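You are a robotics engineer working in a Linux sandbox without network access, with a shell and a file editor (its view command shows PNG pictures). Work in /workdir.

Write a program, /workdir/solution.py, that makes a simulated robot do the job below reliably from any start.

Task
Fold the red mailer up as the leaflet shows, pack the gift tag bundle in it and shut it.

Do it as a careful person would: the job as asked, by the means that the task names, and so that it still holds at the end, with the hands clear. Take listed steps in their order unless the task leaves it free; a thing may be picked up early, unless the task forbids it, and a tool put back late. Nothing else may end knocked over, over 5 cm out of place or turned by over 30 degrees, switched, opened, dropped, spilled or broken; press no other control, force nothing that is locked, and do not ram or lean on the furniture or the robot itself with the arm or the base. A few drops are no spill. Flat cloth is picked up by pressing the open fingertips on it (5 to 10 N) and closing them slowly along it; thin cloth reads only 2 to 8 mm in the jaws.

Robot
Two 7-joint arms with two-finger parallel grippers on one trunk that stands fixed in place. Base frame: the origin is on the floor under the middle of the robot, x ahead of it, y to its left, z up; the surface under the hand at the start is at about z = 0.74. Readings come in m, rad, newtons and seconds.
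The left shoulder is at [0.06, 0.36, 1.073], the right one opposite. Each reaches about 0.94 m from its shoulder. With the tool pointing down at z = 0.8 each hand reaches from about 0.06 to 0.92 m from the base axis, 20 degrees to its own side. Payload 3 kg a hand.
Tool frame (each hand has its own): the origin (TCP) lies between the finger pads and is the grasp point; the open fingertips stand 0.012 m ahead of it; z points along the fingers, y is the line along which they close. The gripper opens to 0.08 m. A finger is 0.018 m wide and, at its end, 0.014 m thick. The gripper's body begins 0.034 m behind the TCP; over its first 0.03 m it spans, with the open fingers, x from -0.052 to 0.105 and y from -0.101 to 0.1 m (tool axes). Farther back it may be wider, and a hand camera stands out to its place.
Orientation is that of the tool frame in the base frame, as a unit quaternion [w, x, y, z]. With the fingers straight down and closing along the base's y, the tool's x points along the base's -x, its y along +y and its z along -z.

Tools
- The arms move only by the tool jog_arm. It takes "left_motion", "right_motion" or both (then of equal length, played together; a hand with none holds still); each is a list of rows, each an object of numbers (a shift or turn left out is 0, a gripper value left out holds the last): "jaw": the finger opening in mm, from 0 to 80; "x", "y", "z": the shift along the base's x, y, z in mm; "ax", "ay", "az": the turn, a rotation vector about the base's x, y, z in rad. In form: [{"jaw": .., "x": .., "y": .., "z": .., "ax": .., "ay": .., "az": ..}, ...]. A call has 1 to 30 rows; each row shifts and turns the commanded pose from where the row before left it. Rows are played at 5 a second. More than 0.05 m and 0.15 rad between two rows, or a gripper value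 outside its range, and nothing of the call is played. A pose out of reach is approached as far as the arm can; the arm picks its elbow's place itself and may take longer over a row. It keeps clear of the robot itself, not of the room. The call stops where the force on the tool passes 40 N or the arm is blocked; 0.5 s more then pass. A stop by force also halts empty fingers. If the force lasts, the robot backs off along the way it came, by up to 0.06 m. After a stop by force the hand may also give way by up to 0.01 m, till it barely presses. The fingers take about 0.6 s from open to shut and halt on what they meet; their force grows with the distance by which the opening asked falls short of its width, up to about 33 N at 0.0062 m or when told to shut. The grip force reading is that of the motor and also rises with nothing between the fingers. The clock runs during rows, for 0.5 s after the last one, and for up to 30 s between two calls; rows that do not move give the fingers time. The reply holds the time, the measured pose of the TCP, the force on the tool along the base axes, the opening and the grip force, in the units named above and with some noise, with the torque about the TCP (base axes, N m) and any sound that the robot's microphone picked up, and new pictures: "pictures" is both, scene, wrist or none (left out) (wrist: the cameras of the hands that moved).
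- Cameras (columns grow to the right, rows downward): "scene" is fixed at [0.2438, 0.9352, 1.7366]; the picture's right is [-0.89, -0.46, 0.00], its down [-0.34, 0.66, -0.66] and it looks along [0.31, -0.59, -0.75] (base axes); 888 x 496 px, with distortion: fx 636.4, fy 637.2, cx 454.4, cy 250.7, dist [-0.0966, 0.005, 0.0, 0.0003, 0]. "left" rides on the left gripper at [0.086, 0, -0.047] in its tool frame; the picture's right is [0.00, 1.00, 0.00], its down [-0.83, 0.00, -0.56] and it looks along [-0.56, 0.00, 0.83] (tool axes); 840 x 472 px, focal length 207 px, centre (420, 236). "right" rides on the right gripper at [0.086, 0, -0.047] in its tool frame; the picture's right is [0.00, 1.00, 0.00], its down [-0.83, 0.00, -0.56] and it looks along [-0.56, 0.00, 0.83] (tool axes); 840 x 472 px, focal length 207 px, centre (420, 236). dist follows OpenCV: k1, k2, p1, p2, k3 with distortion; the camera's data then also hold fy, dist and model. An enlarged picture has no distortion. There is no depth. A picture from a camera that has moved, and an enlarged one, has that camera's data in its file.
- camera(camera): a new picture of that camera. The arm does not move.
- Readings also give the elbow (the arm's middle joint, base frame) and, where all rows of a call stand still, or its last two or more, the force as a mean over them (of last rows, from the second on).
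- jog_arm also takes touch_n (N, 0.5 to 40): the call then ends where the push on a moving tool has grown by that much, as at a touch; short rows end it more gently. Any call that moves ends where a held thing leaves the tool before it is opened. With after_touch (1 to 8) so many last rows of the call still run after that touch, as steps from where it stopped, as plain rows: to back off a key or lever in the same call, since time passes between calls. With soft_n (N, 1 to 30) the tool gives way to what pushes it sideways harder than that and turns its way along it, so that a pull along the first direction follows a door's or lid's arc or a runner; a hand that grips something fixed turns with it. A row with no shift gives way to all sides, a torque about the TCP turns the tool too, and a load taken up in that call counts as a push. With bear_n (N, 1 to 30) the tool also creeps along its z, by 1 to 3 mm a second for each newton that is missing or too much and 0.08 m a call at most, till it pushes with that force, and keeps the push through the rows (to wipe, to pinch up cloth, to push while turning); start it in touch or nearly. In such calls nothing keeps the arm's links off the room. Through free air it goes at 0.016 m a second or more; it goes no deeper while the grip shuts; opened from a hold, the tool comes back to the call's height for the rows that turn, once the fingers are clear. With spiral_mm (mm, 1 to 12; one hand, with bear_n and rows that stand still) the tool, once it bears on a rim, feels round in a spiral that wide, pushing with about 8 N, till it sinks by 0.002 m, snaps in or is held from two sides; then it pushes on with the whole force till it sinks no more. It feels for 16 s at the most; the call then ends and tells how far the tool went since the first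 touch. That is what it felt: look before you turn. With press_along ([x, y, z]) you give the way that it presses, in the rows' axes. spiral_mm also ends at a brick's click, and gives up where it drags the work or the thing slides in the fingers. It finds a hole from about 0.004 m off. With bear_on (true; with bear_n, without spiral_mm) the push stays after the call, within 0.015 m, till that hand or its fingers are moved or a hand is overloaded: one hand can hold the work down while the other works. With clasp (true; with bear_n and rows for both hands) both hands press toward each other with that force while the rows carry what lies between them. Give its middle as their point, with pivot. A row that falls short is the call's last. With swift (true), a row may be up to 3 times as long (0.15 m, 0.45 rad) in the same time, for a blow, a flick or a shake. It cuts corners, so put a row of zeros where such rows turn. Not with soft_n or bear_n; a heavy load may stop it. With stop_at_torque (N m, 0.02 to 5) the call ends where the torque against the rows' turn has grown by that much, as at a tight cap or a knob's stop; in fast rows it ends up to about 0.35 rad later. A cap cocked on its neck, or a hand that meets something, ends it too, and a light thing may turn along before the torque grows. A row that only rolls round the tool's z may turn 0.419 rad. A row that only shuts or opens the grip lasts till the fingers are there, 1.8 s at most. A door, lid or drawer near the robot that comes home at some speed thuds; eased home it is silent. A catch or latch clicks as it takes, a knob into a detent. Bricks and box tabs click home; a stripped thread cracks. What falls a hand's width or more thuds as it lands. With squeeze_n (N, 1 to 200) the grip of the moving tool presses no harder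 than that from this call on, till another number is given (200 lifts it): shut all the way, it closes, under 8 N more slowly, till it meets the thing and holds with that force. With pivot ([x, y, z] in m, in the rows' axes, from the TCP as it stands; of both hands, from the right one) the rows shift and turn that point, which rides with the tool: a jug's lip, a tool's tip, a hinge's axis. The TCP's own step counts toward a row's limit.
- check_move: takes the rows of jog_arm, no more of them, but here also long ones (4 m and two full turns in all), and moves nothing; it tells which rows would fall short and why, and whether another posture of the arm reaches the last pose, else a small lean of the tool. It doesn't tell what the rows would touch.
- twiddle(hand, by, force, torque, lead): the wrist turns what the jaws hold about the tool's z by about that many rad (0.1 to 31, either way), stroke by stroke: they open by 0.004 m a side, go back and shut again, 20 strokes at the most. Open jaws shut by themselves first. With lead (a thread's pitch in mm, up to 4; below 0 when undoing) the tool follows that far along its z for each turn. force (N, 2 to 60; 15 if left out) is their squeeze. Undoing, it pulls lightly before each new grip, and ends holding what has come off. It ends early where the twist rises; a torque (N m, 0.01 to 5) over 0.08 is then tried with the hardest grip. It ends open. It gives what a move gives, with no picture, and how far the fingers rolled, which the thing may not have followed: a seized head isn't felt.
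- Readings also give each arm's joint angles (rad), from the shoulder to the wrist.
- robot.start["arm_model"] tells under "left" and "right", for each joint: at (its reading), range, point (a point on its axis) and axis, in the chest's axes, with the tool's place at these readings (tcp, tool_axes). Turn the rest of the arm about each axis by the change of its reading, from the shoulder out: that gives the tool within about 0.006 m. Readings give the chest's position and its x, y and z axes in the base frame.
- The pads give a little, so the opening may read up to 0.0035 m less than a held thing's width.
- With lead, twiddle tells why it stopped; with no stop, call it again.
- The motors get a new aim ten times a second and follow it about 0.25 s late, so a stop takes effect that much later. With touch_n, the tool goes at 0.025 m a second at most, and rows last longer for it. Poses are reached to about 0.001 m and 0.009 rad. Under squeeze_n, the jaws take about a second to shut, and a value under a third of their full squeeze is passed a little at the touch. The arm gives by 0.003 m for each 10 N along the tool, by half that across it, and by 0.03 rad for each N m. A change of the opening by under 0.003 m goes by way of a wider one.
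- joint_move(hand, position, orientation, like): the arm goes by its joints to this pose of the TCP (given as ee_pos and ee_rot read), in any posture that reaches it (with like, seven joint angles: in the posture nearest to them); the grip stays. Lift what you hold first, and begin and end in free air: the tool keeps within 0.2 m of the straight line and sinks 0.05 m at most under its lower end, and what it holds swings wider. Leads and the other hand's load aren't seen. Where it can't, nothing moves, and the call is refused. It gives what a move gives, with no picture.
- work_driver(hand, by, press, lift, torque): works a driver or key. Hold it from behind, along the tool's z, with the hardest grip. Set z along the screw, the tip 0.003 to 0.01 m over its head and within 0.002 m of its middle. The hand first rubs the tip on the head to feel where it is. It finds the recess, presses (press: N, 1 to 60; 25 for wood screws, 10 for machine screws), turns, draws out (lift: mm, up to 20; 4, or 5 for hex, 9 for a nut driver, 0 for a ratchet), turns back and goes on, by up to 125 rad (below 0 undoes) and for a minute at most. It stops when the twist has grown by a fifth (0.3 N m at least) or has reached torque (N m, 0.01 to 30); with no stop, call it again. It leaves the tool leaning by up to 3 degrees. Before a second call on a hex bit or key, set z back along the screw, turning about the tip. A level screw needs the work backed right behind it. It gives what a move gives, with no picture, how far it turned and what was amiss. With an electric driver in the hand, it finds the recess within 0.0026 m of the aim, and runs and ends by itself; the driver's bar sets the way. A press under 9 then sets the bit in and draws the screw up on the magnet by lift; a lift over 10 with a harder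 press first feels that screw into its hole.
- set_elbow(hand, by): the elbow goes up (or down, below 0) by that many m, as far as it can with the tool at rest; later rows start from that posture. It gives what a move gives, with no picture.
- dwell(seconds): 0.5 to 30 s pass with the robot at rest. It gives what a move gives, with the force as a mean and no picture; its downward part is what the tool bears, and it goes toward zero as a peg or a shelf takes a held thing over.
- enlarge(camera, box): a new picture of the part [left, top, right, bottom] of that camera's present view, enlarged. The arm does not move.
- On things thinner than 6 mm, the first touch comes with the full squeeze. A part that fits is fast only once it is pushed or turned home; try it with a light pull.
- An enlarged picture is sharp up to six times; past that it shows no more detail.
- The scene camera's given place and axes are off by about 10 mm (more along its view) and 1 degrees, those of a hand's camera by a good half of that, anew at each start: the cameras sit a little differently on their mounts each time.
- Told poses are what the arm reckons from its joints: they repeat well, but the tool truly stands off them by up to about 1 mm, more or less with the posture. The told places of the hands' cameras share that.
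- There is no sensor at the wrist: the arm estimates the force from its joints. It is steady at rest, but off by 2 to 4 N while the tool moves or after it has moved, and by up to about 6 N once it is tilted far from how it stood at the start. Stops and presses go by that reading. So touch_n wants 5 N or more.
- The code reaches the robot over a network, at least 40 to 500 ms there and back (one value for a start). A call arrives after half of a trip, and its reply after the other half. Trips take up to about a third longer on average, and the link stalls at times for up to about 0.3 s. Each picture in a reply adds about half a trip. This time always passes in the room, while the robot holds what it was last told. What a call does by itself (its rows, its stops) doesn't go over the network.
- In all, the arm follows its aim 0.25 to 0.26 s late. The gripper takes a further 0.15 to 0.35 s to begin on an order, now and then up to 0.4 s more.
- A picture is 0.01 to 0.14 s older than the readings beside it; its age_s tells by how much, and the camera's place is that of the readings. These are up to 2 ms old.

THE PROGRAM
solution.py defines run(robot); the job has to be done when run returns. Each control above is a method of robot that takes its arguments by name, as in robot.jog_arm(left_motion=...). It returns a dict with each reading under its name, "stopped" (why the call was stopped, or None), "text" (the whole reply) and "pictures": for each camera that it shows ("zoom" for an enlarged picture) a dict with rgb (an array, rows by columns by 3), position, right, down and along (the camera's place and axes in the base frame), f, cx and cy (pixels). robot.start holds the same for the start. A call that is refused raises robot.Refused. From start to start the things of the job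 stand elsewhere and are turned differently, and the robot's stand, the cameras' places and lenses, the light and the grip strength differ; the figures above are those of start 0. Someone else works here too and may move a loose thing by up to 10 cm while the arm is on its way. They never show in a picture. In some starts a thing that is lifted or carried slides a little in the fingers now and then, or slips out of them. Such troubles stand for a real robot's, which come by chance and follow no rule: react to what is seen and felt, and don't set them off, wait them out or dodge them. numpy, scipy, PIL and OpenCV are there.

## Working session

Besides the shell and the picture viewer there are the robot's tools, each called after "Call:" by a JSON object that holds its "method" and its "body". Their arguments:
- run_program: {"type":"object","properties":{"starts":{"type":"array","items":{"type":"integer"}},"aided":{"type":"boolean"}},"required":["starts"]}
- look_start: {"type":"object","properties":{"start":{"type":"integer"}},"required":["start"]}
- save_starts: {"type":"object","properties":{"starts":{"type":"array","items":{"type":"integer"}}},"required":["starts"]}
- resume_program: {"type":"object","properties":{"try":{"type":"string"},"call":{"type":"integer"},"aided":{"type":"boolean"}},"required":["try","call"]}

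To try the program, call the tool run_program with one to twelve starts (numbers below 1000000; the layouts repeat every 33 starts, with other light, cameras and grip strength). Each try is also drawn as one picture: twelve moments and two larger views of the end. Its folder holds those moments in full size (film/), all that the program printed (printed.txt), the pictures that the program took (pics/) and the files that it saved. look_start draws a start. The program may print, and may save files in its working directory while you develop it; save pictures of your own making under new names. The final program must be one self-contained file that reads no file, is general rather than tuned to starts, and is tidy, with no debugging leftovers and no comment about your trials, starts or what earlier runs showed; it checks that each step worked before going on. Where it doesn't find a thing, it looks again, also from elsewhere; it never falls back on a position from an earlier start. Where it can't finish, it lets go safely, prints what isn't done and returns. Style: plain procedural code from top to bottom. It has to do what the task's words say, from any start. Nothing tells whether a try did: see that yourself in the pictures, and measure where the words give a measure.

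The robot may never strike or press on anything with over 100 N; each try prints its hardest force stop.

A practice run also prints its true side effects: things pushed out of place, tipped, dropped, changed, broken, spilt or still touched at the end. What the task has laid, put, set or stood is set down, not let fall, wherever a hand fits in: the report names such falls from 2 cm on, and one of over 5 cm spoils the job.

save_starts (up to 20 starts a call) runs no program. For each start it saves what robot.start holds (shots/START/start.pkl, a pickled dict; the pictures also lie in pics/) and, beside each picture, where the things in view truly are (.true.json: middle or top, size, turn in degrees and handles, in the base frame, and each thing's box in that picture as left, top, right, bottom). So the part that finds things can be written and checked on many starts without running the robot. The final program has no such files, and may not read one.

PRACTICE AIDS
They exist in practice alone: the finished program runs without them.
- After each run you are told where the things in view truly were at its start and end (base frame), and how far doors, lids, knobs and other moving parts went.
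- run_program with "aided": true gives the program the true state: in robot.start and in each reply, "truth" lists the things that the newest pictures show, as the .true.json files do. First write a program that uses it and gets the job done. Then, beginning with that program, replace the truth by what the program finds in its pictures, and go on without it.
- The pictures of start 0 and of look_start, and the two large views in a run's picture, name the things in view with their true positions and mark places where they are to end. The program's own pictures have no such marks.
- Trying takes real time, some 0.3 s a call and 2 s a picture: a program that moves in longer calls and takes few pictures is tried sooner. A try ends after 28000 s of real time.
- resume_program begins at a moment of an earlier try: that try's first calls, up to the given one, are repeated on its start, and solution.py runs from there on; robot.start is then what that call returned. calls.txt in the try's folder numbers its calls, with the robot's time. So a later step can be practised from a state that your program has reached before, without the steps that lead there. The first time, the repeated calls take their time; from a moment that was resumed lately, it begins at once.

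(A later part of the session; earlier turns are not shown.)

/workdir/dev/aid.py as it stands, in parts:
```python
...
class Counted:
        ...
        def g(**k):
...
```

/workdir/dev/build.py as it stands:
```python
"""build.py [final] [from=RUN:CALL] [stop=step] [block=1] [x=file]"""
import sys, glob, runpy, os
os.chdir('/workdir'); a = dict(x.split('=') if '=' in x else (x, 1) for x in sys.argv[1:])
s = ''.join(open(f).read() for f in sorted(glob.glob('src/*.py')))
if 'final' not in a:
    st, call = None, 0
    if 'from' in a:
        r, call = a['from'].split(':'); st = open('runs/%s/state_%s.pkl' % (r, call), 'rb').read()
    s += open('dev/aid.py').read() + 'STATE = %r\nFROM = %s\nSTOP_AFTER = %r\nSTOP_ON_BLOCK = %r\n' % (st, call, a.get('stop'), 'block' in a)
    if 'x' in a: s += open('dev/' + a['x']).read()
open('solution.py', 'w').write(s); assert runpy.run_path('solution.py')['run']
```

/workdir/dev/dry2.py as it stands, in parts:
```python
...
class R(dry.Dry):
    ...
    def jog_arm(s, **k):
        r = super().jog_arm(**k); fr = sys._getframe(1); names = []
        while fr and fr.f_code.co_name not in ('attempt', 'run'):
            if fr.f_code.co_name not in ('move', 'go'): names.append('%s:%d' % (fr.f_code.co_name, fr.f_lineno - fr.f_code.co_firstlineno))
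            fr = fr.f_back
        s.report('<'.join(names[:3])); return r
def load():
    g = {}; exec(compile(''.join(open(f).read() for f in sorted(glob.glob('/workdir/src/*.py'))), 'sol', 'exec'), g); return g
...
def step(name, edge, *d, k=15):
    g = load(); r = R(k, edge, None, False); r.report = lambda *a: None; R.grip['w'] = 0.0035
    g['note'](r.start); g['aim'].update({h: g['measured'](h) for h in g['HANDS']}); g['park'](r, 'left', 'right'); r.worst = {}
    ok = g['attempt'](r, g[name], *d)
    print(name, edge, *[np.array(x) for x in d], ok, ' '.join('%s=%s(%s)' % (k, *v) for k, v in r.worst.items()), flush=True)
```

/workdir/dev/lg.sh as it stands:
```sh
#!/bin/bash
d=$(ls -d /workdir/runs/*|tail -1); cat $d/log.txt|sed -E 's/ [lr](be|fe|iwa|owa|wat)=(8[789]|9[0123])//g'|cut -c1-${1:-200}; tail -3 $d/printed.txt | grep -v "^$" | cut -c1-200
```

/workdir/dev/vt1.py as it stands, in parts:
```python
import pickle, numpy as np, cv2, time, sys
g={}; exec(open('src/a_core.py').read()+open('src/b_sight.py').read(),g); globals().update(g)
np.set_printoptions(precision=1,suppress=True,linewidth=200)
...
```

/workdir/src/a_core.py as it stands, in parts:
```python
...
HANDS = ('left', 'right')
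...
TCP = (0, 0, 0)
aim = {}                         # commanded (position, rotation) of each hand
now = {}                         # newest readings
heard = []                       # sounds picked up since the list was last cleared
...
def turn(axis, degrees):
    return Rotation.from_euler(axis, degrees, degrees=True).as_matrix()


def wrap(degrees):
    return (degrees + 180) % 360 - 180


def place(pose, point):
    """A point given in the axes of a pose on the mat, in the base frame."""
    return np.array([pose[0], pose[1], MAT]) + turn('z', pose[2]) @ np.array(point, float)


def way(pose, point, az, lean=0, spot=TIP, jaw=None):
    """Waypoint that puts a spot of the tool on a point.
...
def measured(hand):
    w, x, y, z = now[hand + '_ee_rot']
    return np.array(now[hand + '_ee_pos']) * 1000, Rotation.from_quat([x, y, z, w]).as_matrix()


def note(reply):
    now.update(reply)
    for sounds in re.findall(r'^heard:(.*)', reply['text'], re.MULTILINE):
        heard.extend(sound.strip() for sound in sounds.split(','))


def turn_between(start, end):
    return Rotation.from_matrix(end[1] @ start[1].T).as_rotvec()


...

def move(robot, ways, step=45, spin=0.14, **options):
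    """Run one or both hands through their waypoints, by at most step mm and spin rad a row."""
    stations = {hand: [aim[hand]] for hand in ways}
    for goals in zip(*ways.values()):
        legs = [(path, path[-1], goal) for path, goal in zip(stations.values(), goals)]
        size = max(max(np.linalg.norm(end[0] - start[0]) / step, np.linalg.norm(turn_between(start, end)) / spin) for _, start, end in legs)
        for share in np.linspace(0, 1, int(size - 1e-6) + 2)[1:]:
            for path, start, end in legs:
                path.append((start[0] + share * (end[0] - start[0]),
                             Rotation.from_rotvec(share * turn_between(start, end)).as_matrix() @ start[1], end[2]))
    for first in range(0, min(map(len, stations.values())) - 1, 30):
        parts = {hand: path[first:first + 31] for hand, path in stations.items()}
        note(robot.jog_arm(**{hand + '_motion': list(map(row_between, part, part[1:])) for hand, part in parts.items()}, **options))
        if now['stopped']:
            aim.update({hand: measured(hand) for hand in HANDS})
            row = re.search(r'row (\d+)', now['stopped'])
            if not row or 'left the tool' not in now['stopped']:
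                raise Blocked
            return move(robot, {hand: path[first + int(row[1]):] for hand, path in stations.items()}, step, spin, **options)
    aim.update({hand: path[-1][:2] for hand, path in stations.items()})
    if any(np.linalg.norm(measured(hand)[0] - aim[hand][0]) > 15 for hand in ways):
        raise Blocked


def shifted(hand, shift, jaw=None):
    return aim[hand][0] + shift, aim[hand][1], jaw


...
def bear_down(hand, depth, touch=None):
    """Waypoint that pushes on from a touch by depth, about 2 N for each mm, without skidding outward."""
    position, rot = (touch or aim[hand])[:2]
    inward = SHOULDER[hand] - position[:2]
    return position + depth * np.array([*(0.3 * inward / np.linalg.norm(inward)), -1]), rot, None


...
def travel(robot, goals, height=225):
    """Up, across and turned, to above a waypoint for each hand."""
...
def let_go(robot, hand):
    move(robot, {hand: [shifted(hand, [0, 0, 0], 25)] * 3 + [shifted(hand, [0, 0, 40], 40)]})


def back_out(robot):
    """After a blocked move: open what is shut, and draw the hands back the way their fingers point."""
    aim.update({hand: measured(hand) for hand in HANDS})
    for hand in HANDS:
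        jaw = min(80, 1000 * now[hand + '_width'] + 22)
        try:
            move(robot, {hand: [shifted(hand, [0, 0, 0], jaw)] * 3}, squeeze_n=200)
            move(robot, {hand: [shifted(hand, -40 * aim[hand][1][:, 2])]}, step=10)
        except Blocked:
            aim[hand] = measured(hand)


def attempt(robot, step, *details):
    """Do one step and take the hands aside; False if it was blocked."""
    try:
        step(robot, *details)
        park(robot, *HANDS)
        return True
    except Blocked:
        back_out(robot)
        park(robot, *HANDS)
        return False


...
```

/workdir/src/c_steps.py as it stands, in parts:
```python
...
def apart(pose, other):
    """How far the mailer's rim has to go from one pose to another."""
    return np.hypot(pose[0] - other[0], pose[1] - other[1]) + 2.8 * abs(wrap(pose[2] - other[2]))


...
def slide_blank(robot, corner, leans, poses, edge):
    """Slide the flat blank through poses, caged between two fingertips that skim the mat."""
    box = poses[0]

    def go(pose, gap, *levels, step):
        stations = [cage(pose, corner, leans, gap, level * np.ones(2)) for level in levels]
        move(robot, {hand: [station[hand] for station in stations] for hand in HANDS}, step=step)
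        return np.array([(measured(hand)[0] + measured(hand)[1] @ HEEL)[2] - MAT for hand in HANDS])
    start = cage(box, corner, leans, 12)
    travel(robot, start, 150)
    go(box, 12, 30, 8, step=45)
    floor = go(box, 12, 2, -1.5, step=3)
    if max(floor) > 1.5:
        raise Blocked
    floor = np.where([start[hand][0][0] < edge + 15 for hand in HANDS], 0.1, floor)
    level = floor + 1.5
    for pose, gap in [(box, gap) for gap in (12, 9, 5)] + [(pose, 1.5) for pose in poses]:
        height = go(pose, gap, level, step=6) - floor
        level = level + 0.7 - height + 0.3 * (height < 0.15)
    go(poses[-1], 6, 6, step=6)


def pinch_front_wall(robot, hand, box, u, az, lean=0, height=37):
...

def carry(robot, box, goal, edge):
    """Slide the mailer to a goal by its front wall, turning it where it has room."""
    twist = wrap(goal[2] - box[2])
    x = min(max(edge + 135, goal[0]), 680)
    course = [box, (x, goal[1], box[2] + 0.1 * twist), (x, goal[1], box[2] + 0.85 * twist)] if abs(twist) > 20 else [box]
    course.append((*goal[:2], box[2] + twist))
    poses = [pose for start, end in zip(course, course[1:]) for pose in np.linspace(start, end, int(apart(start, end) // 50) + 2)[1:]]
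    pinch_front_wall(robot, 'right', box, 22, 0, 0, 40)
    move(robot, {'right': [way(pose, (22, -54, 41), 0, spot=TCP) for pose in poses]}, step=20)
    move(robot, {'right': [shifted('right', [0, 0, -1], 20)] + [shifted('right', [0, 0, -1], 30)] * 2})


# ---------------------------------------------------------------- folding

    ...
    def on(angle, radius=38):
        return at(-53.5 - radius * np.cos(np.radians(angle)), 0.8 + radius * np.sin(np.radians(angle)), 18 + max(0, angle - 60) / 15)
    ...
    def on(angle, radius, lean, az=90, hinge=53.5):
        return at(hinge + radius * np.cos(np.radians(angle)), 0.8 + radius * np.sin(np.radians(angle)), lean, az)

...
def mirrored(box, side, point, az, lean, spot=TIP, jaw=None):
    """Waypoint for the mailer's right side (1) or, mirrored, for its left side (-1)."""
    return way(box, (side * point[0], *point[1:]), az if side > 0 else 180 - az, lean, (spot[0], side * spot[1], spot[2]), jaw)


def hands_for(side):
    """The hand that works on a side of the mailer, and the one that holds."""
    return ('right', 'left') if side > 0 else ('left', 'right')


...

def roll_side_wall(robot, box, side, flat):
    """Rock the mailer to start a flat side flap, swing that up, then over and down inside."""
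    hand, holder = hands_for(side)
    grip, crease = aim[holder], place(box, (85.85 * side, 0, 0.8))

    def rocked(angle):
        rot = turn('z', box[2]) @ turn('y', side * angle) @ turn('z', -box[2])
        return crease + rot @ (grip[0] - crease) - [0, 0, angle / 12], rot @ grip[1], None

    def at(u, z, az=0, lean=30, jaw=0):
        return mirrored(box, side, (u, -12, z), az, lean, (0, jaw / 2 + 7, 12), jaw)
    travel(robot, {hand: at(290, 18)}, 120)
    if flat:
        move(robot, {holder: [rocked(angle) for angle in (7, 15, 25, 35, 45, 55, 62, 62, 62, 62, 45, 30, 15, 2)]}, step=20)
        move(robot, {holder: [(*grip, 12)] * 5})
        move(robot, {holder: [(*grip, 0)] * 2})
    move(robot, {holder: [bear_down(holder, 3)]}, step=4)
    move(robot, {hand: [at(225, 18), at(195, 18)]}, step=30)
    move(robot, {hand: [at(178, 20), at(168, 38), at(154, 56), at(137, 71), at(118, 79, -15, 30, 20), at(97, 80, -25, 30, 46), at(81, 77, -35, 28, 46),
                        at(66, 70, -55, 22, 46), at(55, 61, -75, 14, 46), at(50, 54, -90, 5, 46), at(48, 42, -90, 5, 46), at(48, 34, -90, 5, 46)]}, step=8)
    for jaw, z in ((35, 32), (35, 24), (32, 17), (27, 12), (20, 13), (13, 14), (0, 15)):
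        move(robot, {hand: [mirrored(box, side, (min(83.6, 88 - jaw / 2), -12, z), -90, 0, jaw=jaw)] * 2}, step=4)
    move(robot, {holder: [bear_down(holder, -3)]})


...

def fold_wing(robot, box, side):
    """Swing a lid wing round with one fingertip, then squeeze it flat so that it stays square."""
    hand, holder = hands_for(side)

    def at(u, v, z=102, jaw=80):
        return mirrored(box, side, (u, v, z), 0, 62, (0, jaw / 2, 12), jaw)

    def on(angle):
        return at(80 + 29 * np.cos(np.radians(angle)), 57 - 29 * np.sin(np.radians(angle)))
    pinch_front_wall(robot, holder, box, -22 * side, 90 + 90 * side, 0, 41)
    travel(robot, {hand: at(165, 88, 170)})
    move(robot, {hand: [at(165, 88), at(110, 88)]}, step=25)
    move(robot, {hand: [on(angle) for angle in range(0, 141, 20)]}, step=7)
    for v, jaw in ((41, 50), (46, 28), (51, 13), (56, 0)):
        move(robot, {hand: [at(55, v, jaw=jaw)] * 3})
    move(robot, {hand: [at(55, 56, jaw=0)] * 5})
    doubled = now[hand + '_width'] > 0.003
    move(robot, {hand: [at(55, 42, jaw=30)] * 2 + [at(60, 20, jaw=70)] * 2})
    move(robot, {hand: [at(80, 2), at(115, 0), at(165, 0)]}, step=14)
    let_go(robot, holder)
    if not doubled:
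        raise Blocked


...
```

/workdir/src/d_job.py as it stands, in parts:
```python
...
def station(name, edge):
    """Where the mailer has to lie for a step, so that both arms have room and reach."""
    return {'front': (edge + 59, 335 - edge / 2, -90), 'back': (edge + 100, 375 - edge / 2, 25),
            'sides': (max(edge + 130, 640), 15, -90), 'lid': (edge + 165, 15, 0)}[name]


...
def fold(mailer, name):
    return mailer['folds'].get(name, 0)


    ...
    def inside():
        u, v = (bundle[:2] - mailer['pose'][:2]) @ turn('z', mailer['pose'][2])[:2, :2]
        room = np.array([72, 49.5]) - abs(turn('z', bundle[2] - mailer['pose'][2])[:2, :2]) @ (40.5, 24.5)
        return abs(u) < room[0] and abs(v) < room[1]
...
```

```bash
cd /workdir && python - <<'EOF'
p='src/a_core.py'; s=open(p).read()
old=s[s.index("def move("):s.index("def shifted(")]
new='''def move(robot, ways, step=45, spin=0.14, tries=3, **options):
    """Run one or both hands through their waypoints, by at most step mm and spin rad a row.

    A stop that has not pushed the hands off their course was only a knock, and the move goes on.
    """
    stations = {hand: [aim[hand]] for hand in ways}
    for goals in zip(*ways.values()):
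        legs = [(path, path[-1], goal) for path, goal in zip(stations.values(), goals)]
        size = max(max(np.linalg.norm(end[0] - start[0]) / step, np.linalg.norm(turn_between(start, end)) / spin) for _, start, end in legs)
        for share in np.linspace(0, 1, int(size - 1e-6) + 2)[1:]:
            for path, start, end in legs:
                path.append((start[0] + share * (end[0] - start[0]),
                             Rotation.from_rotvec(share * turn_between(start, end)).as_matrix() @ start[1], end[2]))
    for first in range(0, min(map(len, stations.values())) - 1, 30):
        parts = {hand: path[first:first + 31] for hand, path in stations.items()}
        note(robot.jog_arm(**{hand + '_motion': list(map(row_between, part, part[1:])) for hand, part in parts.items()}, **options))
        if now['stopped']:
            row = re.search(r'row (\\d+)', now['stopped'])
            rest = {hand: path[first + (int(row[1]) if row else 1):] for hand, path in stations.items()}
            rest = {hand: rest.get(hand) or [shifted(hand, 0)] * min(map(len, rest.values())) for hand in HANDS}
            aim.update({hand: measured(hand) for hand in HANDS})
            if not tries or step > 12 or 'touch_n' in options or any(np.linalg.norm(aim[hand][0] - rest[hand][0][0]) > step + 14 for hand in HANDS):
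                raise Blocked
            return move(robot, rest, step / 2, spin, tries - 1, **options)
    aim.update({hand: path[-1][:2] for hand, path in stations.items()})
    if any(np.linalg.norm((measured(hand)[0] - aim[hand][0]) * (1, 1, 0.4)) > 15 for hand in ways):
        raise Blocked


'''
s=s.replace(old,new)
old=s[s.index("def back_out("):s.index("def attempt(")]
new='''def back_out(robot):
    """After a blocked move: open what may hold something, and draw the hands back the way their fingers point."""
    aim.update({hand: measured(hand) for hand in HANDS})
    for hand in sorted(HANDS, key=lambda hand: -now[hand + '_width']):
        try:
            if now[hand + '_width'] > 0.0007:
                move(robot, {hand: [shifted(hand, 0, 70)] * 4}, squeeze_n=200)
            move(robot, {hand: [shifted(hand, -50 * aim[hand][1][:, 2])]}, step=10)
        except Blocked:
            aim[hand] = measured(hand)


'''
s=s.replace(old,new)
s=s.replace("shifted(hand, [0, 0, 0], 25)","shifted(hand, 0, 25)")
open(p,'w').write(s)

p='src/c_steps.py'; s=open(p).read()
s=s.replace("""    go(box, 12, 30, 8, step=45)
    floor = go(box, 12, 2, -1.5, step=3)""","""    go(box, 12, 30, 6, step=45)
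    floor = go(box, 12, -1.5, step=1.2)""")
old=s[s.index("def carry("):s.index("# ---------------------------------------------------------------- folding")]
new='''def release_front_wall(robot, hand):
    """Open an upright pinch; a wall that clings to a pad resists a dip, and is stripped off by a deeper one."""
    move(robot, {hand: [shifted(hand, 0, 20)] + [shifted(hand, 0, 30)] * 2 + [shifted(hand, [0, 0, -6])] * 2})
    for _ in range(3):
        if now[hand + '_wrist_force'][2] < 8:
            break
        move(robot, {hand: [shifted(hand, [0, 0, -4], jaw) for jaw in (30, 8, 8, 8, 30, 30, 30)]})


def carry(robot, box, goal, edge):
    """Slide the mailer to a goal by its front wall, turning it where it has room."""
    twist = wrap(goal[2] - box[2])
    x = min(max(edge + 135, goal[0]), 680)
    course = [box, (x, goal[1], box[2] + 0.1 * twist), (x, goal[1], box[2] + 0.85 * twist)] if abs(twist) > 20 else [box]
    course.append((*goal[:2], box[2] + twist))
    poses = [pose for start, end in zip(course, course[1:]) for pose in np.linspace(start, end, int(apart(start, end) // 50) + 2)[1:]]
    pinch_front_wall(robot, 'right', box, -45, 0, 0, 35)
    move(robot, {'right': [way(pose, (-45, -54, 36), 0, spot=TCP) for pose in poses] + [way(poses[-1], (-45, -54, 35), 0, spot=TCP)]}, step=20)
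    release_front_wall(robot, 'right')


'''
s=s.replace(old,new)
old=s[s.index("def roll_side_wall("):s.index("def fold_wing(")]
new='''def rock_mailer(robot, box, side):
    """Tip the mailer over a side crease and back, which leaves that side flap standing off the mat."""
    holder = hands_for(side)[1]
    grip, crease = aim[holder], place(box, (85.85 * side, 0, 0.8))

    def rocked(angle):
        rot = turn('z', box[2]) @ turn('y', side * angle) @ turn('z', -box[2])
        return crease + rot @ (grip[0] - crease) - [0, 0, angle / 12], rot @ grip[1], None
    move(robot, {holder: [rocked(angle) for angle in (7, 15, 25, 35, 45, 55, 62, 62, 62, 62, 45, 30, 15, 2)]}, step=20)
    move(robot, {holder: [(*grip, 12)] * 5})
    move(robot, {holder: [(*grip, 0)] * 2})


def right_back_wall(robot, box, side):
    """Draw the lid forward: a back wall that leans away lifts its ear into the side wall's fold."""
    hand = hands_for(side)[0]

    def at(v, z):
        return mirrored(box, side, (55, v, z), 0, 40, jaw=80)
    travel(robot, {hand: at(108, 225)})
    move(robot, {hand: [at(108, 172)]})
    move(robot, {hand: [at(-5, 172)] * 4 + [at(65, 172), at(65, 230)]}, step=12)


def roll_side_wall(robot, box, side):
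    """Swing the side flap up, then over the ears and down inside."""
    hand = hands_for(side)[0]

    def at(u, z, az=0, lean=30, jaw=0):
        return mirrored(box, side, (u, -12, z), az, lean, (0, jaw / 2 + 7, 12), jaw)
    travel(robot, {hand: at(260, 18)}, 120)
    move(robot, {hand: [at(225, 18), at(195, 18)]}, step=30)
    move(robot, {hand: [at(178, 20), at(168, 38), at(154, 56), at(137, 71), at(118, 79, -15, 30, 20), at(97, 80, -25, 30, 46), at(81, 77, -35, 28, 46),
                        at(66, 70, -55, 22, 46), at(55, 61, -75, 14, 46), at(50, 54, -90, 5, 46), at(48, 42, -90, 5, 46), at(48, 34, -90, 5, 46)]}, step=8)
    for jaw, z in ((35, 32), (35, 24), (32, 17), (27, 12), (20, 13), (13, 14), (0, 15)):
        move(robot, {hand: [mirrored(box, side, (min(83.6, 88 - jaw / 2), -12, z), -90, 0, jaw=jaw)] * 2}, step=4)


def lock_side_wall(robot, box, side):
    """Press the ridge down with the palm, the wall between the pads, until both tabs click."""
    hand = hands_for(side)[0]

    def astride(z, jaw):
        return mirrored(box, side, (83.6, -12, z), -90, 0, jaw=jaw)
    move(robot, {hand: [astride(15, 10)] * 3})
    move(robot, {hand: [astride(8, 10), bear_down(hand, 5, astride(8, 10))]}, step=3)
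    for _ in range(6):
        if heard.count('click') >= 2 or now[hand + '_wrist_force'][2] > 30:
            break
        move(robot, {hand: [shifted(hand, 0, 0)] * 2}, squeeze_n=8)
        move(robot, {hand: [(*bear_down(hand, 3)[:2], 9)] * 2}, squeeze_n=200)
    move(robot, {hand: [astride(8, 60)] * 4 + [astride(100, 60)]})


def close_side(robot, box, side, flat, first):
    holder = hands_for(side)[1]
    pinch_front_wall(robot, holder, box, -59 * side, 90 + 90 * side, 33)
    if flat:
        rock_mailer(robot, box, side)
        box = (*place(box, (2 * side, 0, 0))[:2], box[2])
    move(robot, {holder: [bear_down(holder, 3)]}, step=4)
    if first:
        right_back_wall(robot, box, side)
    roll_side_wall(robot, box, side)
    move(robot, {holder: [bear_down(holder, -3)]})
    lock_side_wall(robot, box, side)
    let_go(robot, holder)


'''
s=s.replace(old,new)
s=s.replace("pinch_front_wall(robot, holder, box, -22 * side, 90 + 90 * side, 0, 41)","pinch_front_wall(robot, holder, box, -45 * side, 90 + 90 * side, 0, 35)")
s=s.replace("""at(165, 0)]}, step=14)
    let_go(robot, holder)""","""at(165, 0)]}, step=14)
    release_front_wall(robot, holder)""")
open(p,'w').write(s)
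p='src/d_job.py'; s=open(p).read()
s=s.replace("375 - edge / 2, 25","425 - 0.63 * edge, 25")
open(p,'w').write(s)
EOF
cat > /tmp/d3.py <<'EOF'
import sys; sys.path.insert(0,'/workdir/dev'); from dry2 import *
e=int(sys.argv[1]); g=load(); st=lambda n: g['station'](n,e); b=st('sides')
for s in (1,-1): step('close_side',e,b,s,True,True); step('fold_wing',e,b,s)
step('carry',e,st('front'),st('back'),e); step('raise_back_wall',e,st('back'));step('carry',e,st('back'),b,e); step('carry',e,b,st('lid'),e)
EOF
python /tmp/d3.py 395 > /tmp/o1.txt 2>&1 &  python /tmp/d3.py 547 > /tmp/o2.txt 2>&1; wait; cat /tmp/o1.txt /tmp/o2.txt | cut -c1-170; python dev/build.py from=050_start3:143
```

```text
close_side 395 [640  15 -90] 1 True True True arms=9(block/body) table=22(l cam/table) joint=0.48(l j4) reach=0()
fold_wing 395 [640  15 -90] 1 True arms=64(block/f+) table=10(r body/leaflet) joint=0.49(l j4) reach=0()
close_side 395 [640  15 -90] -1 True True True arms=9(body/block) table=22(l cam/table) joint=0.49(l j4) reach=0()
fold_wing 395 [640  15 -90] -1 True arms=64(f-/block) table=10(l body/leaflet) joint=0.49(l j4) reach=0()
carry 395 [454. 138. -90.] [495. 176.  25.] 395 True arms=54(body/l6) table=63(r body/table) joint=0.48(r j4) reach=0()
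raise_back_wall 395 [495. 176.  25.] True arms=10(wrist/wrist) table=6(l body/table) joint=0.07(l j4) reach=0()
carry 395 [495. 176.  25.] [640  15 -90] 395 True arms=119(body/body) table=63(r body/table) joint=0.49(r j4) reach=0()
carry 395 [640  15 -90] [560  15   0] 395 True arms=206(grip/wrist) table=63(r body/table) joint=0.49(r j4) reach=0()
close_side 547 [677  15 -90] 1 True True True arms=9(block/body) table=22(l cam/table) joint=0.49(l j4) reach=0()
fold_wing 547 [677  15 -90] 1 True arms=64(block/f+) table=41(r cam/table) joint=0.49(l j4) reach=0()
close_side 547 [677  15 -90] -1 True True True arms=9(body/block) table=22(l cam/table) joint=0.49(l j4) reach=0()
fold_wing 547 [677  15 -90] -1 True arms=64(f-/block) table=41(l cam/table) joint=0.49(l j4) reach=0()
carry 547 [606.  62. -90.] [647.  80.  25.] 547 True arms=167(body/wrist) table=63(r body/table) joint=0.49(r j4) reach=0()
raise_back_wall 547 [647.  80.  25.] True arms=21(block/block) table=6(l body/table) joint=0.37(l j4) reach=0()
carry 547 [647.  80.  25.] [677  15 -90] 547 True arms=206(grip/wrist) table=63(r body/table) joint=0.49(r j4) reach=0()
carry 547 [677  15 -90] [712  15   0] 547 True arms=205(grip/wrist) table=63(r body/table) joint=0.49(r j4) reach=0()
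```

```bash
cd /workdir && python - <<'EOF'
p='src/a_core.py'; s=open(p).read()
s=s.replace("""            if not tries or step > 12 or 'touch_n' in options or any(np.linalg.norm(aim[hand][0] - rest[hand][0][0]) > step + 14 for hand in HANDS):
                raise Blocked
            return move(robot, rest, step / 2, spin, tries - 1, **options)""","""            on_course = step <= 12 and not options and all(np.linalg.norm(aim[hand][0] - rest[hand][0][0]) < step + 14 for hand in HANDS)
            if not tries or not (on_course or 'left the tool' in now['stopped']):
                raise Blocked
            return move(robot, rest, step / 2, spin, tries - 1)""")
open(p,'w').write(s)
EOF
python dev/build.py from=050_start3:143 block=1
```

```text
(no output)
```

Call:
{"method": "resume_program", "body": {"try": "050_start3", "call": 143, "aided": true}}

```text
start 3: the program ran to its end; ended at 796 s after 195 calls; force stops 1, the hardest at 40 N; side effects: none; picture: runs/054_start3/film.png
truly, at the start (base frame, m): red mailer middle [0.59, -0.023, 0.741], turned -94.0 degrees; gift tag bundle middle [0.798, -0.225, 0.751], turned -57.0 degrees; red mailer inside top [0.594, -0.023, 0.742], turned -94.0 degrees; red mailer left inner wall middle [0.6, 0.142, 0.741], turned to 0.0 degrees (shut 90.0, open 0.0); red mailer left wall top middle [0.599, 0.115, 0.741], turned to 0.0 degrees (shut 90.0, open 0.0); red mailer left front ear middle [0.52, 0.088, 0.741], turned to -0.0 degrees (shut 90.0, open 0.0); red mailer left outer wall middle [0.597, 0.088, 0.741], turned to -0.0 degrees (shut 90.0, open 0.0); red mailer left back ear middle [0.674, 0.079, 0.741], turned to 0.0 degrees (shut 90.0, open 0.0); red mailer front wall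 middle [0.512, -0.018, 0.741], turned to 0.0 degrees (shut 90.0, open 0.0); red mailer right inner wall middle [0.58, -0.188, 0.741], turned to 0.0 degrees (shut 90.0, open 0.0); red mailer right front ear middle [0.507, -0.125, 0.741], turned to -0.0 degrees (shut 90.0, open 0.0); red mailer right wall top middle [0.582, -0.161, 0.741], turned to 0.0 degrees (shut 90.0, open 0.0); red mailer left lid wing middle [0.754, 0.063, 0.741], turned to 0.0 degrees (shut 90.0, open 0.0); red mailer right outer wall middle [0.583, -0.134, 0.741], turned to -0.0 degrees (shut 90.0, open 0.0); red mailer back wall middle [0.669, -0.028, 0.741], turned to -0.0 degrees (shut 90.0, open 0.0); red mailer right back ear middle [0.66, -0.134, 0.741], turned to 0.0 degrees (shut 90.0, open 0.0)
truly, at the end (base frame, m): red mailer middle [0.613, 0.015, 0.741], turned 1.0 degrees; red mailer inside top [0.613, 0.019, 0.742], turned 1.0 degrees; red mailer front wall middle [0.613, -0.038, 0.766], turned to 90.1 degrees (shut 90.0, open 0.0); red mailer tuck flap middle [0.613, -0.036, 0.765], turned to 87.4 degrees (shut 90.0, open 0.0); red mailer left front ear middle [0.529, -0.016, 0.764], turned to 89.5 degrees (shut 90.0, open 0.0); reindeer hind leg middle [0.652, -0.59, 0.754], turned -90.0 degrees; red mailer left wall top middle [0.529, 0.015, 0.791], turned to 87.9 degrees (shut 90.0, open 0.0); red mailer left lid wing middle [0.536, 0.014, 0.77], turned to 91.9 degrees (shut 90.0, open 0.0); red mailer left outer wall middle [0.527, 0.015, 0.766], turned to 89.5 degrees (shut 90.0, open 0.0); red mailer left inner wall middle [0.532, 0.015, 0.767], turned to 91.3 degrees (shut 90.0, open 0.0); red mailer lid middle [0.613, 0.016, 0.789], turned to 92.0 degrees (shut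 90.0, open 0.0); red mailer back wall middle [0.612, 0.069, 0.766], turned to 90.3 degrees (shut 90.0, open 0.0); red mailer left back ear middle [0.529, 0.045, 0.764], turned to 89.5 degrees (shut 90.0, open 0.0); reindeer foreleg middle [0.652, -0.647, 0.754], turned -90.0 degrees; brush tree middle [0.662, 0.735, 0.78], turned -90.0 degrees; red mailer right wall top middle [0.696, 0.016, 0.791], turned to 87.6 degrees (shut 90.0, open 0.0)
truly, parts that move: red mailer left inner wall turns from 90 (shut) to 0 (open) degrees: 0 at the start, 0 to 103.9 on the way, 91.3 at the end; red mailer left wall top turns from 90 (shut) to 0 (open) degrees: 0 at the start, 0 to 88.2 on the way, 87.9 at the end; red mailer left front ear turns from 90 (shut) to 0 (open) degrees: -0 at the start, -60.8 to 160.1 on the way, 89.5 at the end; red mailer left outer wall turns from 90 (shut) to 0 (open) degrees: -0 at the start, -0 to 90.5 on the way, 89.5 at the end; red mailer left back ear turns from 90 (shut) to 0 (open) degrees: 0 at the start, -24.3 to 151.1 on the way, 89.5 at the end; red mailer front wall turns from 90 (shut) to 0 (open) degrees: 0 at the start, -0.5 to 158.2 on the way, 90.1 at the end; red mailer right inner wall turns from 90 (shut) to 0 (open) degrees: 0 at the start, 0 to 104.7 on the way, 91.6 at the end; red mailer right front ear turns from 90 (shut) to 0 (open) degrees: -0 at the start, -60.8 to 160.4 on the way, 89.5 at the end
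done
```

```bash
cd /workdir; d=$(ls -d runs/*|tail -1); grep '^\*' $d/log.txt | cut -c1-200; grep -m26 "roll_side\|lock_side\|right_back" $d/log.txt | sed -E 's/ (rbe|rfe|tf|rwat|riwa|lfe)=-?[0-9]+//g; s/ t=[0-9]+//; s/R\[[^|]*//' | cut -c1-150
```

```text
* STOPPED stopped in row 2 (left hand): the held thing left the tool; the commanded pose is now the  [0.52 0.73 -0.09 1.89 0.12 0.53 0.33] [0.87 0.70 -0.40 1.98 1.45 0.71 -2.22]
*  > heard: click, click
* seen #177 t=420 [639.6 16.7 -92.4] sh0.83 err[0.8 -1.6 0.4] back=87 lid=-6 flap=5 fe+=71 be+=76 | lbe=89 lfe=90 liwa=91 lowa=89 lwat=88 rbe=76 rfe=83 tf=1
*  > heard: click, click
* seen #205 t=481 [641.9 17.1 -92.8] sh0.74 err[-0.9 -1.9 0.8] back=87 lid=-5 flap=3 | fwa=89 lbe=89 lfe=90 liwa=91 lowa=89 lwat=88 rbe=89 riwa=92 rowa=90 rwat=88 tf=1
* bundle #207 [504.0 -270.0 0.0] true [503 -270 751 1]
* bundle #209 [503.0 -269.0 0.0] true [503 -270 751 1]
* bundle #224 [643.0 18.0 0.0] true [642 17 753 -2]
* seen #227 t=517 [641.8 16.9 -92.7] sh0.90 err[-1.1 -1.8 0.7] back=87 lid=-4 flap=2 | fwa=89 lbe=89 lfe=90 liwa=91 lowa=89 lwat=88 rbe=89 riwa=92 rowa=90 rwat=88 tf=1
* seen #246 t=560 [645.2 16.6 -92.7] sh0.95 err[-1.3 -2.2 -0.3] back=90 lid=-3 flap=2 | fwa=91 lbe=89 lfe=90 liwa=91 lowa=89 lwat=88 rbe=89 riwa=92 rlwi=96 rowa=90 rwat=88
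* seen #265 t=603 [646.9 16.7 -92.9] sh0.93 err[-1.2 -3.0 0.9] back=89 lid=-2 flap=1 | fwa=91 lbe=89 lfe=90 liwa=91 llwi=98 lowa=89 lwat=88 rbe=89 riwa=92 rlwi=88 rowa=90 rwat=88
* seen #275 t=631 [611.3 15.9 0.0] sh0.95 err[0.7 -0.9 -0.0] back=88 lid=-1 flap=0 | bwa=87 fwa=91 lbe=89 lfe=90 liwa=91 llwi=92 lowa=89 lwat=88 rlwi=88
* seen #296 t=684 [611.9 15.3 -0.6] sh0.96 err[0.1 -1.3 0.6] back=90 lid=82 flap=86 | bwa=90 fwa=90 l=92 lbe=90 lfe=90 liwa=91 llwi=92 lowa=90 lwat=88 tf=87
* seen #317 t=740 [611.3 16.3 -0.4] sh0.97 err[0.7 -1.3 0.4] back=91 lid=82 flap=86 | bwa=90 fwa=90 l=92 lbe=90 lfe=90 liwa=91 llwi=92 lowa=90 lwat=88 tf=88
* seen #338 t=795 [612.2 16.6 0.1] sh0.97 err[0.8 -1.6 0.9] back=91 lid=85 flap=81 | bwa=90 fwa=90 l=92 lbe=90 lfe=90 liwa=91 llwi=92 lowa=90 lwat=88 tf=87
  right_back_wall:7 #152 L[-57.1 107.7 172.4] f[-0 -2 -0] | bwa=78 fwa=89 l=-10 lbe=77 [-2 0 1] y0 t0
  right_back_wall:8 #153 | bwa=88 fwa=90 lbe=76 [-2 0 1] y0 t0
  roll_side_wall:7 #155 L[-197.8 -4.9 17.6] f[-2 0 2] w0.0 | bwa=88 fwa=90 lbe=76 lowa=18 [-2 0 1] y0 t0
  roll_side_wall:8 #156 L[-81.4 -11.5 49.7] f[-0 0 2] | bwa=81 fwa=90 lbe=96 liwa=22 lowa=90 lwat=77 [-1 0 1] y0 t0
  roll_side_wall:8 #157 L[-80.4 -11.9 34.7] f[-2 1 2] | bwa=82 fwa=90 lbe=94 liwa=53 lowa=90 lwat=75 [-1 0 1] y0 t0
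  roll_side_wall:11 #158 L[-72.8 -11.2 31.7] f[0 -2 2] | bwa=82 fwa=90 lbe=89 liwa=52 lowa=88 lwat=77 [-1 0 1] y0 t0
  roll_side_wall:11 #159 L[-73.4 -10.8 24.0] f[1 1 2] | bwa=82 fwa=90 lbe=89 liwa=59 lowa=88 lwat=78 [-1 0 1] y0 t0
  roll_side_wall:11 #160 L[-75.0 -11.2 16.8] f[-0 0 -0] | bwa=82 fwa=90 lbe=89 liwa=68 lowa=88 lwat=79 [-1 0 1] y0 t0
  roll_side_wall:11 #161 L[-77.6 -11.3 11.3] f[0 0 0] | bwa=82 fwa=90 lbe=89 liwa=77 lowa=89 lwat=79 [-2 0 1] y0 t0
  roll_side_wall:11 #162 L[-80.8 -11.3 13.0] f[1 -0 -1] | bwa=83 fwa=90 lbe=89 liwa=85 lowa=89 lwat=79 [-2 0 1] y0 t0
  roll_side_wall:11 #163 L[-84.3 -10.8 14.1] f[2 -2 -1] | bwa=83 fwa=90 lbe=90 liwa=95 lowa=89 lwat=78 [-2 0 1] y0 t0
  roll_side_wall:11 #164 L[-86.1 -10.6 14.0] f[3 -1 -1] w6.1 | bwa=83 fwa=89 lbe=90 liwa=104 lowa=90 lwat=76 [-2 0 1] y0 t0
  lock_side_wall:6 #166 L[-86.3 -10.7 14.5] f[1 -2 -2] | bwa=83 fwa=90 lbe=89 liwa=103 lowa=90 lwat=76 [-3 0 1] y0 t0
  lock_side_wall:7 #167 L[-86.0 -11.7 5.9] f[1 2 6] | bwa=83 fwa=90 lbe=89 liwa=99 lowa=90 lwat=80 [-3 0 1] y0 t0
  lock_side_wall:11 #168 L[-86.0 -11.7 5.7] f[-0 1 4] w6.5 | bwa=84 fwa=90 lbe=90 liwa=97 lowa=90 lwat=83 [-3 0 1] y0 t0
  lock_side_wall:11 #169 L[-85.6 -12.1 5.7] f[-0 3 9] w6.5 | bwa=84 fwa=90 lbe=90 liwa=97 lowa=90 lwat=83 [-2 -1 1] y0 t0
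  lock_side_wall:12 #170 L[-85.5 -12.1 5.1] f[1 2 12] | bwa=84 fwa=90 lbe=89 liwa=91 lowa=90 lwat=88 [-2 -1 1] y-1 t0
  lock_side_wall:13 #171 L[-85.6 -12.1 100.5] f[-0 -0 0] | fwa=90 l=-1 lbe=89 liwa=91 lowa=89 lwat=88 [-2 -1 1] y-1 t0
  roll_side_wall:7 #186 L[-52.8 -52.8 26.6] f[2 -1 6] w2.0 | bwa=84 fwa=90 lbe=89 liwa=91 lowa=89 lwat=88 rowa=25 [-1 0 1] y-1 t0
  roll_side_wall:8 #187 L[-53.0 -52.8 26.7] f[-1 0 6] w2.0 | bwa=84 fwa=90 lbe=89 liwa=91 lowa=89 lwat=88 rowa=90 [-1 1 1] y0 t0
  roll_side_wall:8 #188 L[-53.0 -52.8 26.8] f[-0 1 6] w2.0 | bwa=84 fwa=90 lbe=89 liwa=91 lowa=89 lwat=88 rowa=90 [-1 1 1] y0 t0
  roll_side_wall:11 #189 L[-53.0 -52.9 26.7] f[1 1 5] w2.0 | bwa=84 fwa=90 lbe=89 liwa=91 lowa=89 lwat=88 rowa=90 [-1 1 1] y0 t0
  roll_side_wall:11 #190 L[-52.9 -52.9 26.7] f[0 1 6] w2.0 | bwa=84 fwa=90 lbe=89 liwa=91 lowa=89 lwat=88 rowa=90 [-1 1 1] y0 t0
  roll_side_wall:11 #191 L[-52.9 -53.0 26.7] f[0 1 7] w2.0 | bwa=85 fwa=90 lbe=89 liwa=91 lowa=89 lwat=88 rowa=90 [-1 1 1] y0 t0
  roll_side_wall:11 #192 L[-52.9 -53.0 26.7] f[-1 1 6] w2.0 | bwa=85 fwa=90 lbe=89 liwa=91 lowa=89 lwat=88 rowa=90 [-1 1 1] y-1 t0
  roll_side_wall:11 #193 L[-52.8 -53.0 26.7] f[-1 2 6] w2.0 | bwa=85 fwa=90 lbe=89 liwa=91 lowa=89 lwat=88 rowa=89 [-1 0 1] y-1 t0
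```

View /workdir/runs/054_start3/film.png

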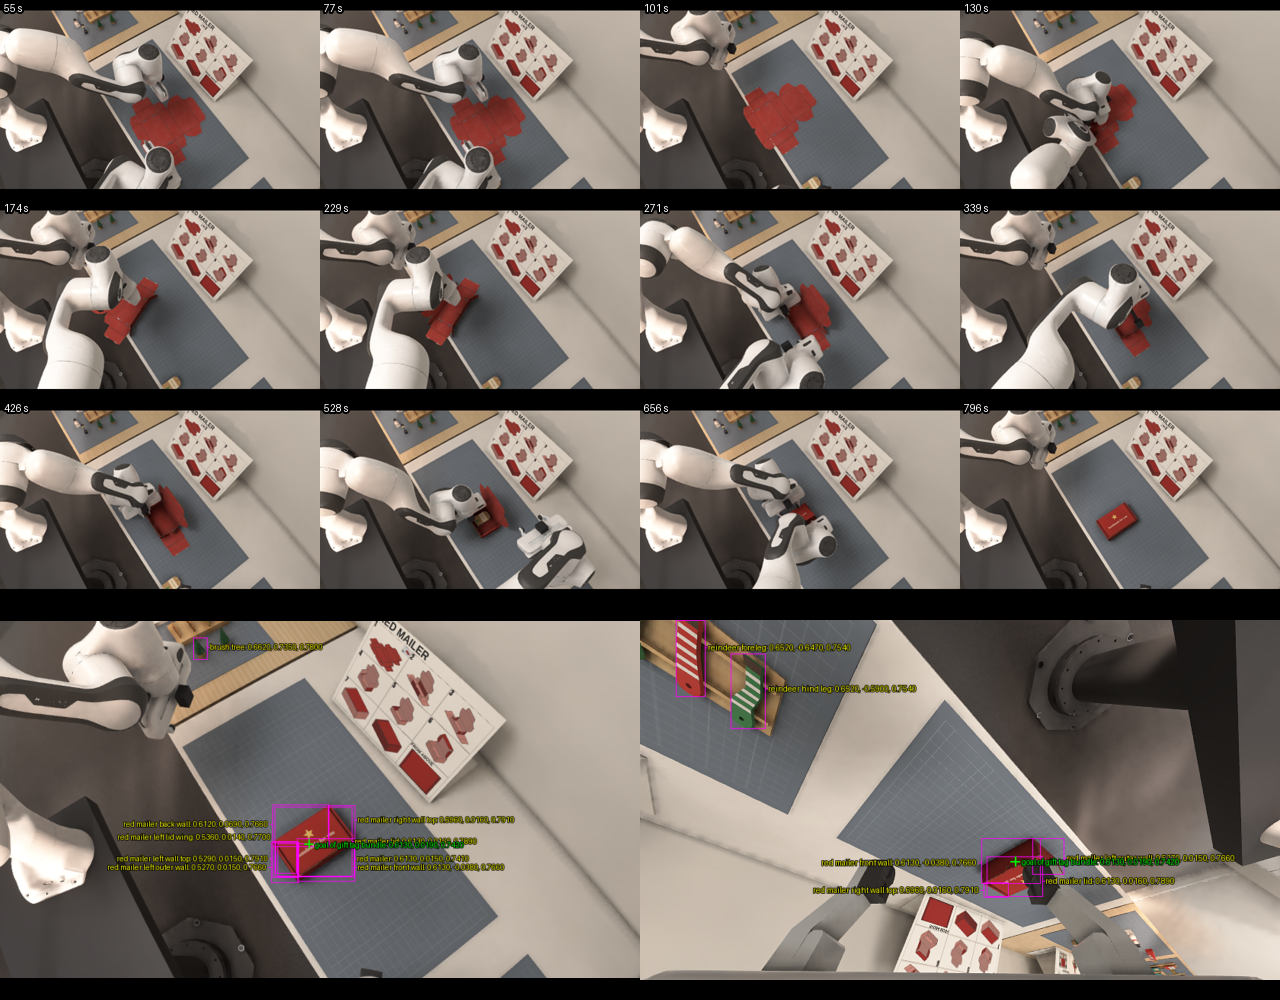

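```bash
cd /workdir && ls runs/054_start3/pics/*right.png | xargs -n1 basename | tr '\n' ' '; sed -n '/seen #275/,/seen #296/p' runs/054_start3/log.txt | sed -E 's/ [lr](be|fe|iwa|owa|wat)=(8[789]|9[0123])//g; s/ t=[0-9]+//' | cut -c1-170; sed -n '/seen #227/,/seen #246/p' runs/054_start3/log.txt | sed -E 's/ [lr](be|fe|iwa|owa|wat)=(8[789]|9[0123])//g; s/ t=[0-9]+//' | cut -c1-170
```

```text
217_right.png 248_right.png 251_right.png 253_right.png 269_right.png 271_right.png 292_right.png 312_right.png 323_right.png 345_right.png 368_right.png 390_right.png * seen #275 [611.3 15.9 0.0] sh0.95 err[0.7 -0.9 -0.0] back=88 lid=-1 flap=0 | bwa=87 fwa=91 llwi=92 rlwi=88
  shut_lid:14 #277 L[-0.3 81.8 82.8] f[1 -0 0] R[1.1 -62.5 36.7] f[-1 -1 -2] | bwa=87 fwa=91 llwi=92 rlwi=88 [1 -1 1] y-0 t0
  shut_lid:16 #278 L[0.2 32.9 72.6] f[2 1 4] R[1.1 -62.8 36.9] f[-1 -2 -0] | bwa=92 fwa=91 l=43 llwi=92 rlwi=88 [1 -2 1] y-0 t0
  shut_lid:17 #279 L[-0.0 32.0 71.7] f[1 0 3] R[0.9 -142.8 74.9] f[1 2 -2] | bwa=92 fwa=91 l=43 llwi=92 rlwi=88 [1 -4 1] y-0 t0
  shut_lid:18 #280 L[-0.0 24.7 55.8] f[0 2 6] R[0.8 -142.8 76.6] f[-1 1 -2] | bwa=92 fwa=91 l=88 llwi=92 rlwi=88 [1 -4 1] y-0 t0
  shut_lid:19 #281 L[-0.0 24.7 55.8] f[-0 1 7] R[0.8 -85.7 53.2] f[0 1 0] | bwa=92 fwa=91 l=88 llwi=92 rlwi=88 tf=7 [1 -4 1] y-0 t0
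  shut_lid:20 #282 L[-0.2 44.5 57.3] f[0 1 3] R[1.2 -86.4 53.0] f[-1 -0 -0] | bwa=92 fwa=91 l=88 llwi=92 rlwi=88 tf=7 [1 -4 2] y-0 t1
  shut_lid:21 #283 L[-1.3 45.9 53.8] f[-1 -0 10] R[1.1 -86.1 53.2] f[-1 1 -1] | bwa=92 fwa=91 l=88 llwi=92 rlwi=88 tf=8 [1 -4 1] y-0 t0
  shut_lid:22 #284 L[-0.6 48.6 53.6] f[-2 4 10] R[1.3 -56.5 73.9] f[0 -3 1] | bwa=92 fwa=92 l=60 llwi=92 rlwi=88 tf=102 [1 -1 1] y-0 t0
  shut_lid:24 #285 L[-0.6 48.5 53.6] f[-2 4 10] R[0.6 -53.9 60.5] f[-1 -1 0] | bwa=92 fwa=92 l=60 llwi=92 rlwi=88 tf=112 [1 -1 1] y-0 t0
  shut_lid:25 #286 L[-0.5 47.9 53.0] f[-3 8 16] R[0.5 -54.3 60.4] f[-2 -2 -1] | bwa=92 fwa=92 l=67 llwi=92 rlwi=88 tf=114 [1 -1 1] y-0 t0
  shut_lid:26 #287 L[-0.4 47.7 52.8] f[-3 7 16] R[0.9 -73.5 59.0] f[1 0 0] | bwa=92 fwa=92 l=69 llwi=92 rlwi=88 tf=104 [1 -2 1] y-0 t0
  shut_lid:27 #288 L[-0.3 98.6 107.5] f[-0 1 -2] R[0.8 -73.7 99.7] f[-1 -1 -1] | bwa=92 fwa=92 l=69 llwi=92 rlwi=88 tf=104 [1 -2 1] y-0 t0
  press_lid:4 #290 L[-0.3 98.5 107.4] f[-2 0 -1] R[1.1 -33.7 58.6] f[0 -1 2] | bwa=90 fwa=90 l=88 llwi=92 rlwi=88 tf=92 [1 -2 1] y-0 t0
  press_lid:5 #291 L[-0.3 98.5 107.4] f[-1 1 0] R[1.1 -33.9 61.6] f[1 1 -0] | bwa=90 fwa=90 l=92 llwi=92 rlwi=89 tf=87 [1 -2 1] y-0 t0
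* seen #296 [611.9 15.3 -0.6] sh0.96 err[0.1 -1.3 0.6] back=90 lid=82 flap=86 | bwa=90 fwa=90 l=92 llwi=92 tf=87
* seen #227 [641.8 16.9 -92.7] sh0.90 err[-1.1 -1.8 0.7] back=87 lid=-4 flap=2 | fwa=89 tf=1
  pinch_front_wall:4 #229 L[-45.7 -52.7 22.8] f[-1 1 1] | bwa=85 fwa=89 l=-2 [-1 -2 1] y1 t0
  pinch_front_wall:5 #230 L[-45.6 -52.7 22.8] f[-1 1 1] w1.7 | bwa=85 fwa=90 l=-2 [-0 1 1] y-0 t0
  fold_wing:11 #232 L[-45.7 -52.8 22.7] f[-1 -1 -1] w1.7 R[110.0 128.5 102.3] f[-0 0 -1] | bwa=85 fwa=90 l=-2 [-1 1 1] y-0 t0
  fold_wing:12 #233 L[-45.7 -52.7 22.7] f[-0 -1 0] w1.7 R[57.7 78.3 102.3] f[1 -2 -1] | bwa=87 fwa=91 l=-4 rlwi=133 tf=1 [-1 1 2] y1 t1
  fold_wing:14 #234 L[-46.0 -52.6 22.7] f[-2 -1 1] w1.7 R[55.5 66.0 102.2] f[1 -2 -0] | fwa=91 l=-6 rlwi=136 tf=1 [-1 1 2] y1 t1
  fold_wing:14 #235 L[-45.9 -52.7 22.7] f[-2 -1 1] w1.7 R[55.4 60.0 102.3] f[0 -2 -0] | fwa=91 l=-8 rlwi=140 tf=1 [-1 1 1] y1 t0
  fold_wing:14 #236 L[-46.0 -52.8 22.7] f[-2 -1 1] w1.7 R[55.3 57.9 102.5] f[1 0 0] | fwa=91 l=-2 rlwi=157 tf=1 [-1 1 1] y1 t0
  fold_wing:14 #237 L[-45.9 -52.8 22.7] f[-1 -2 1] w1.7 R[55.9 56.1 102.5] f[1 -1 -1] w4.8 | fwa=91 l=2 rlwi=172 [-1 1 1] y1 t0
  fold_wing:15 #238 L[-45.9 -52.8 22.7] f[-1 -2 1] w1.7 R[55.9 56.2 102.5] f[1 -1 -1] w4.8 | fwa=91 l=2 rlwi=172 [-1 1 1] y1 t0
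  fold_wing:17 #239 L[-45.8 -52.8 22.7] f[-1 -1 1] w1.7 R[60.2 55.1 102.5] f[-0 -1 -1] | fwa=91 rlwi=109 [-1 1 1] y1 t0
  fold_wing:18 #240 L[-45.7 -52.8 22.7] f[-1 -1 1] w1.7 R[165.0 39.6 102.2] f[0 -1 -1] | bwa=87 fwa=91 rlwi=96 [-1 1 1] y-0 t0
  release_front_wall:2 #241 L[-45.9 -52.8 17.0] f[0 -0 1] R[164.7 39.5 102.0] f[0 -0 -1] | bwa=87 fwa=91 rlwi=96 [-1 1 1] y-0 t0
* seen #246 [645.2 16.6 -92.7] sh0.95 err[-1.3 -2.2 -0.3] back=90 lid=-3 flap=2 | fwa=91 rlwi=96
```

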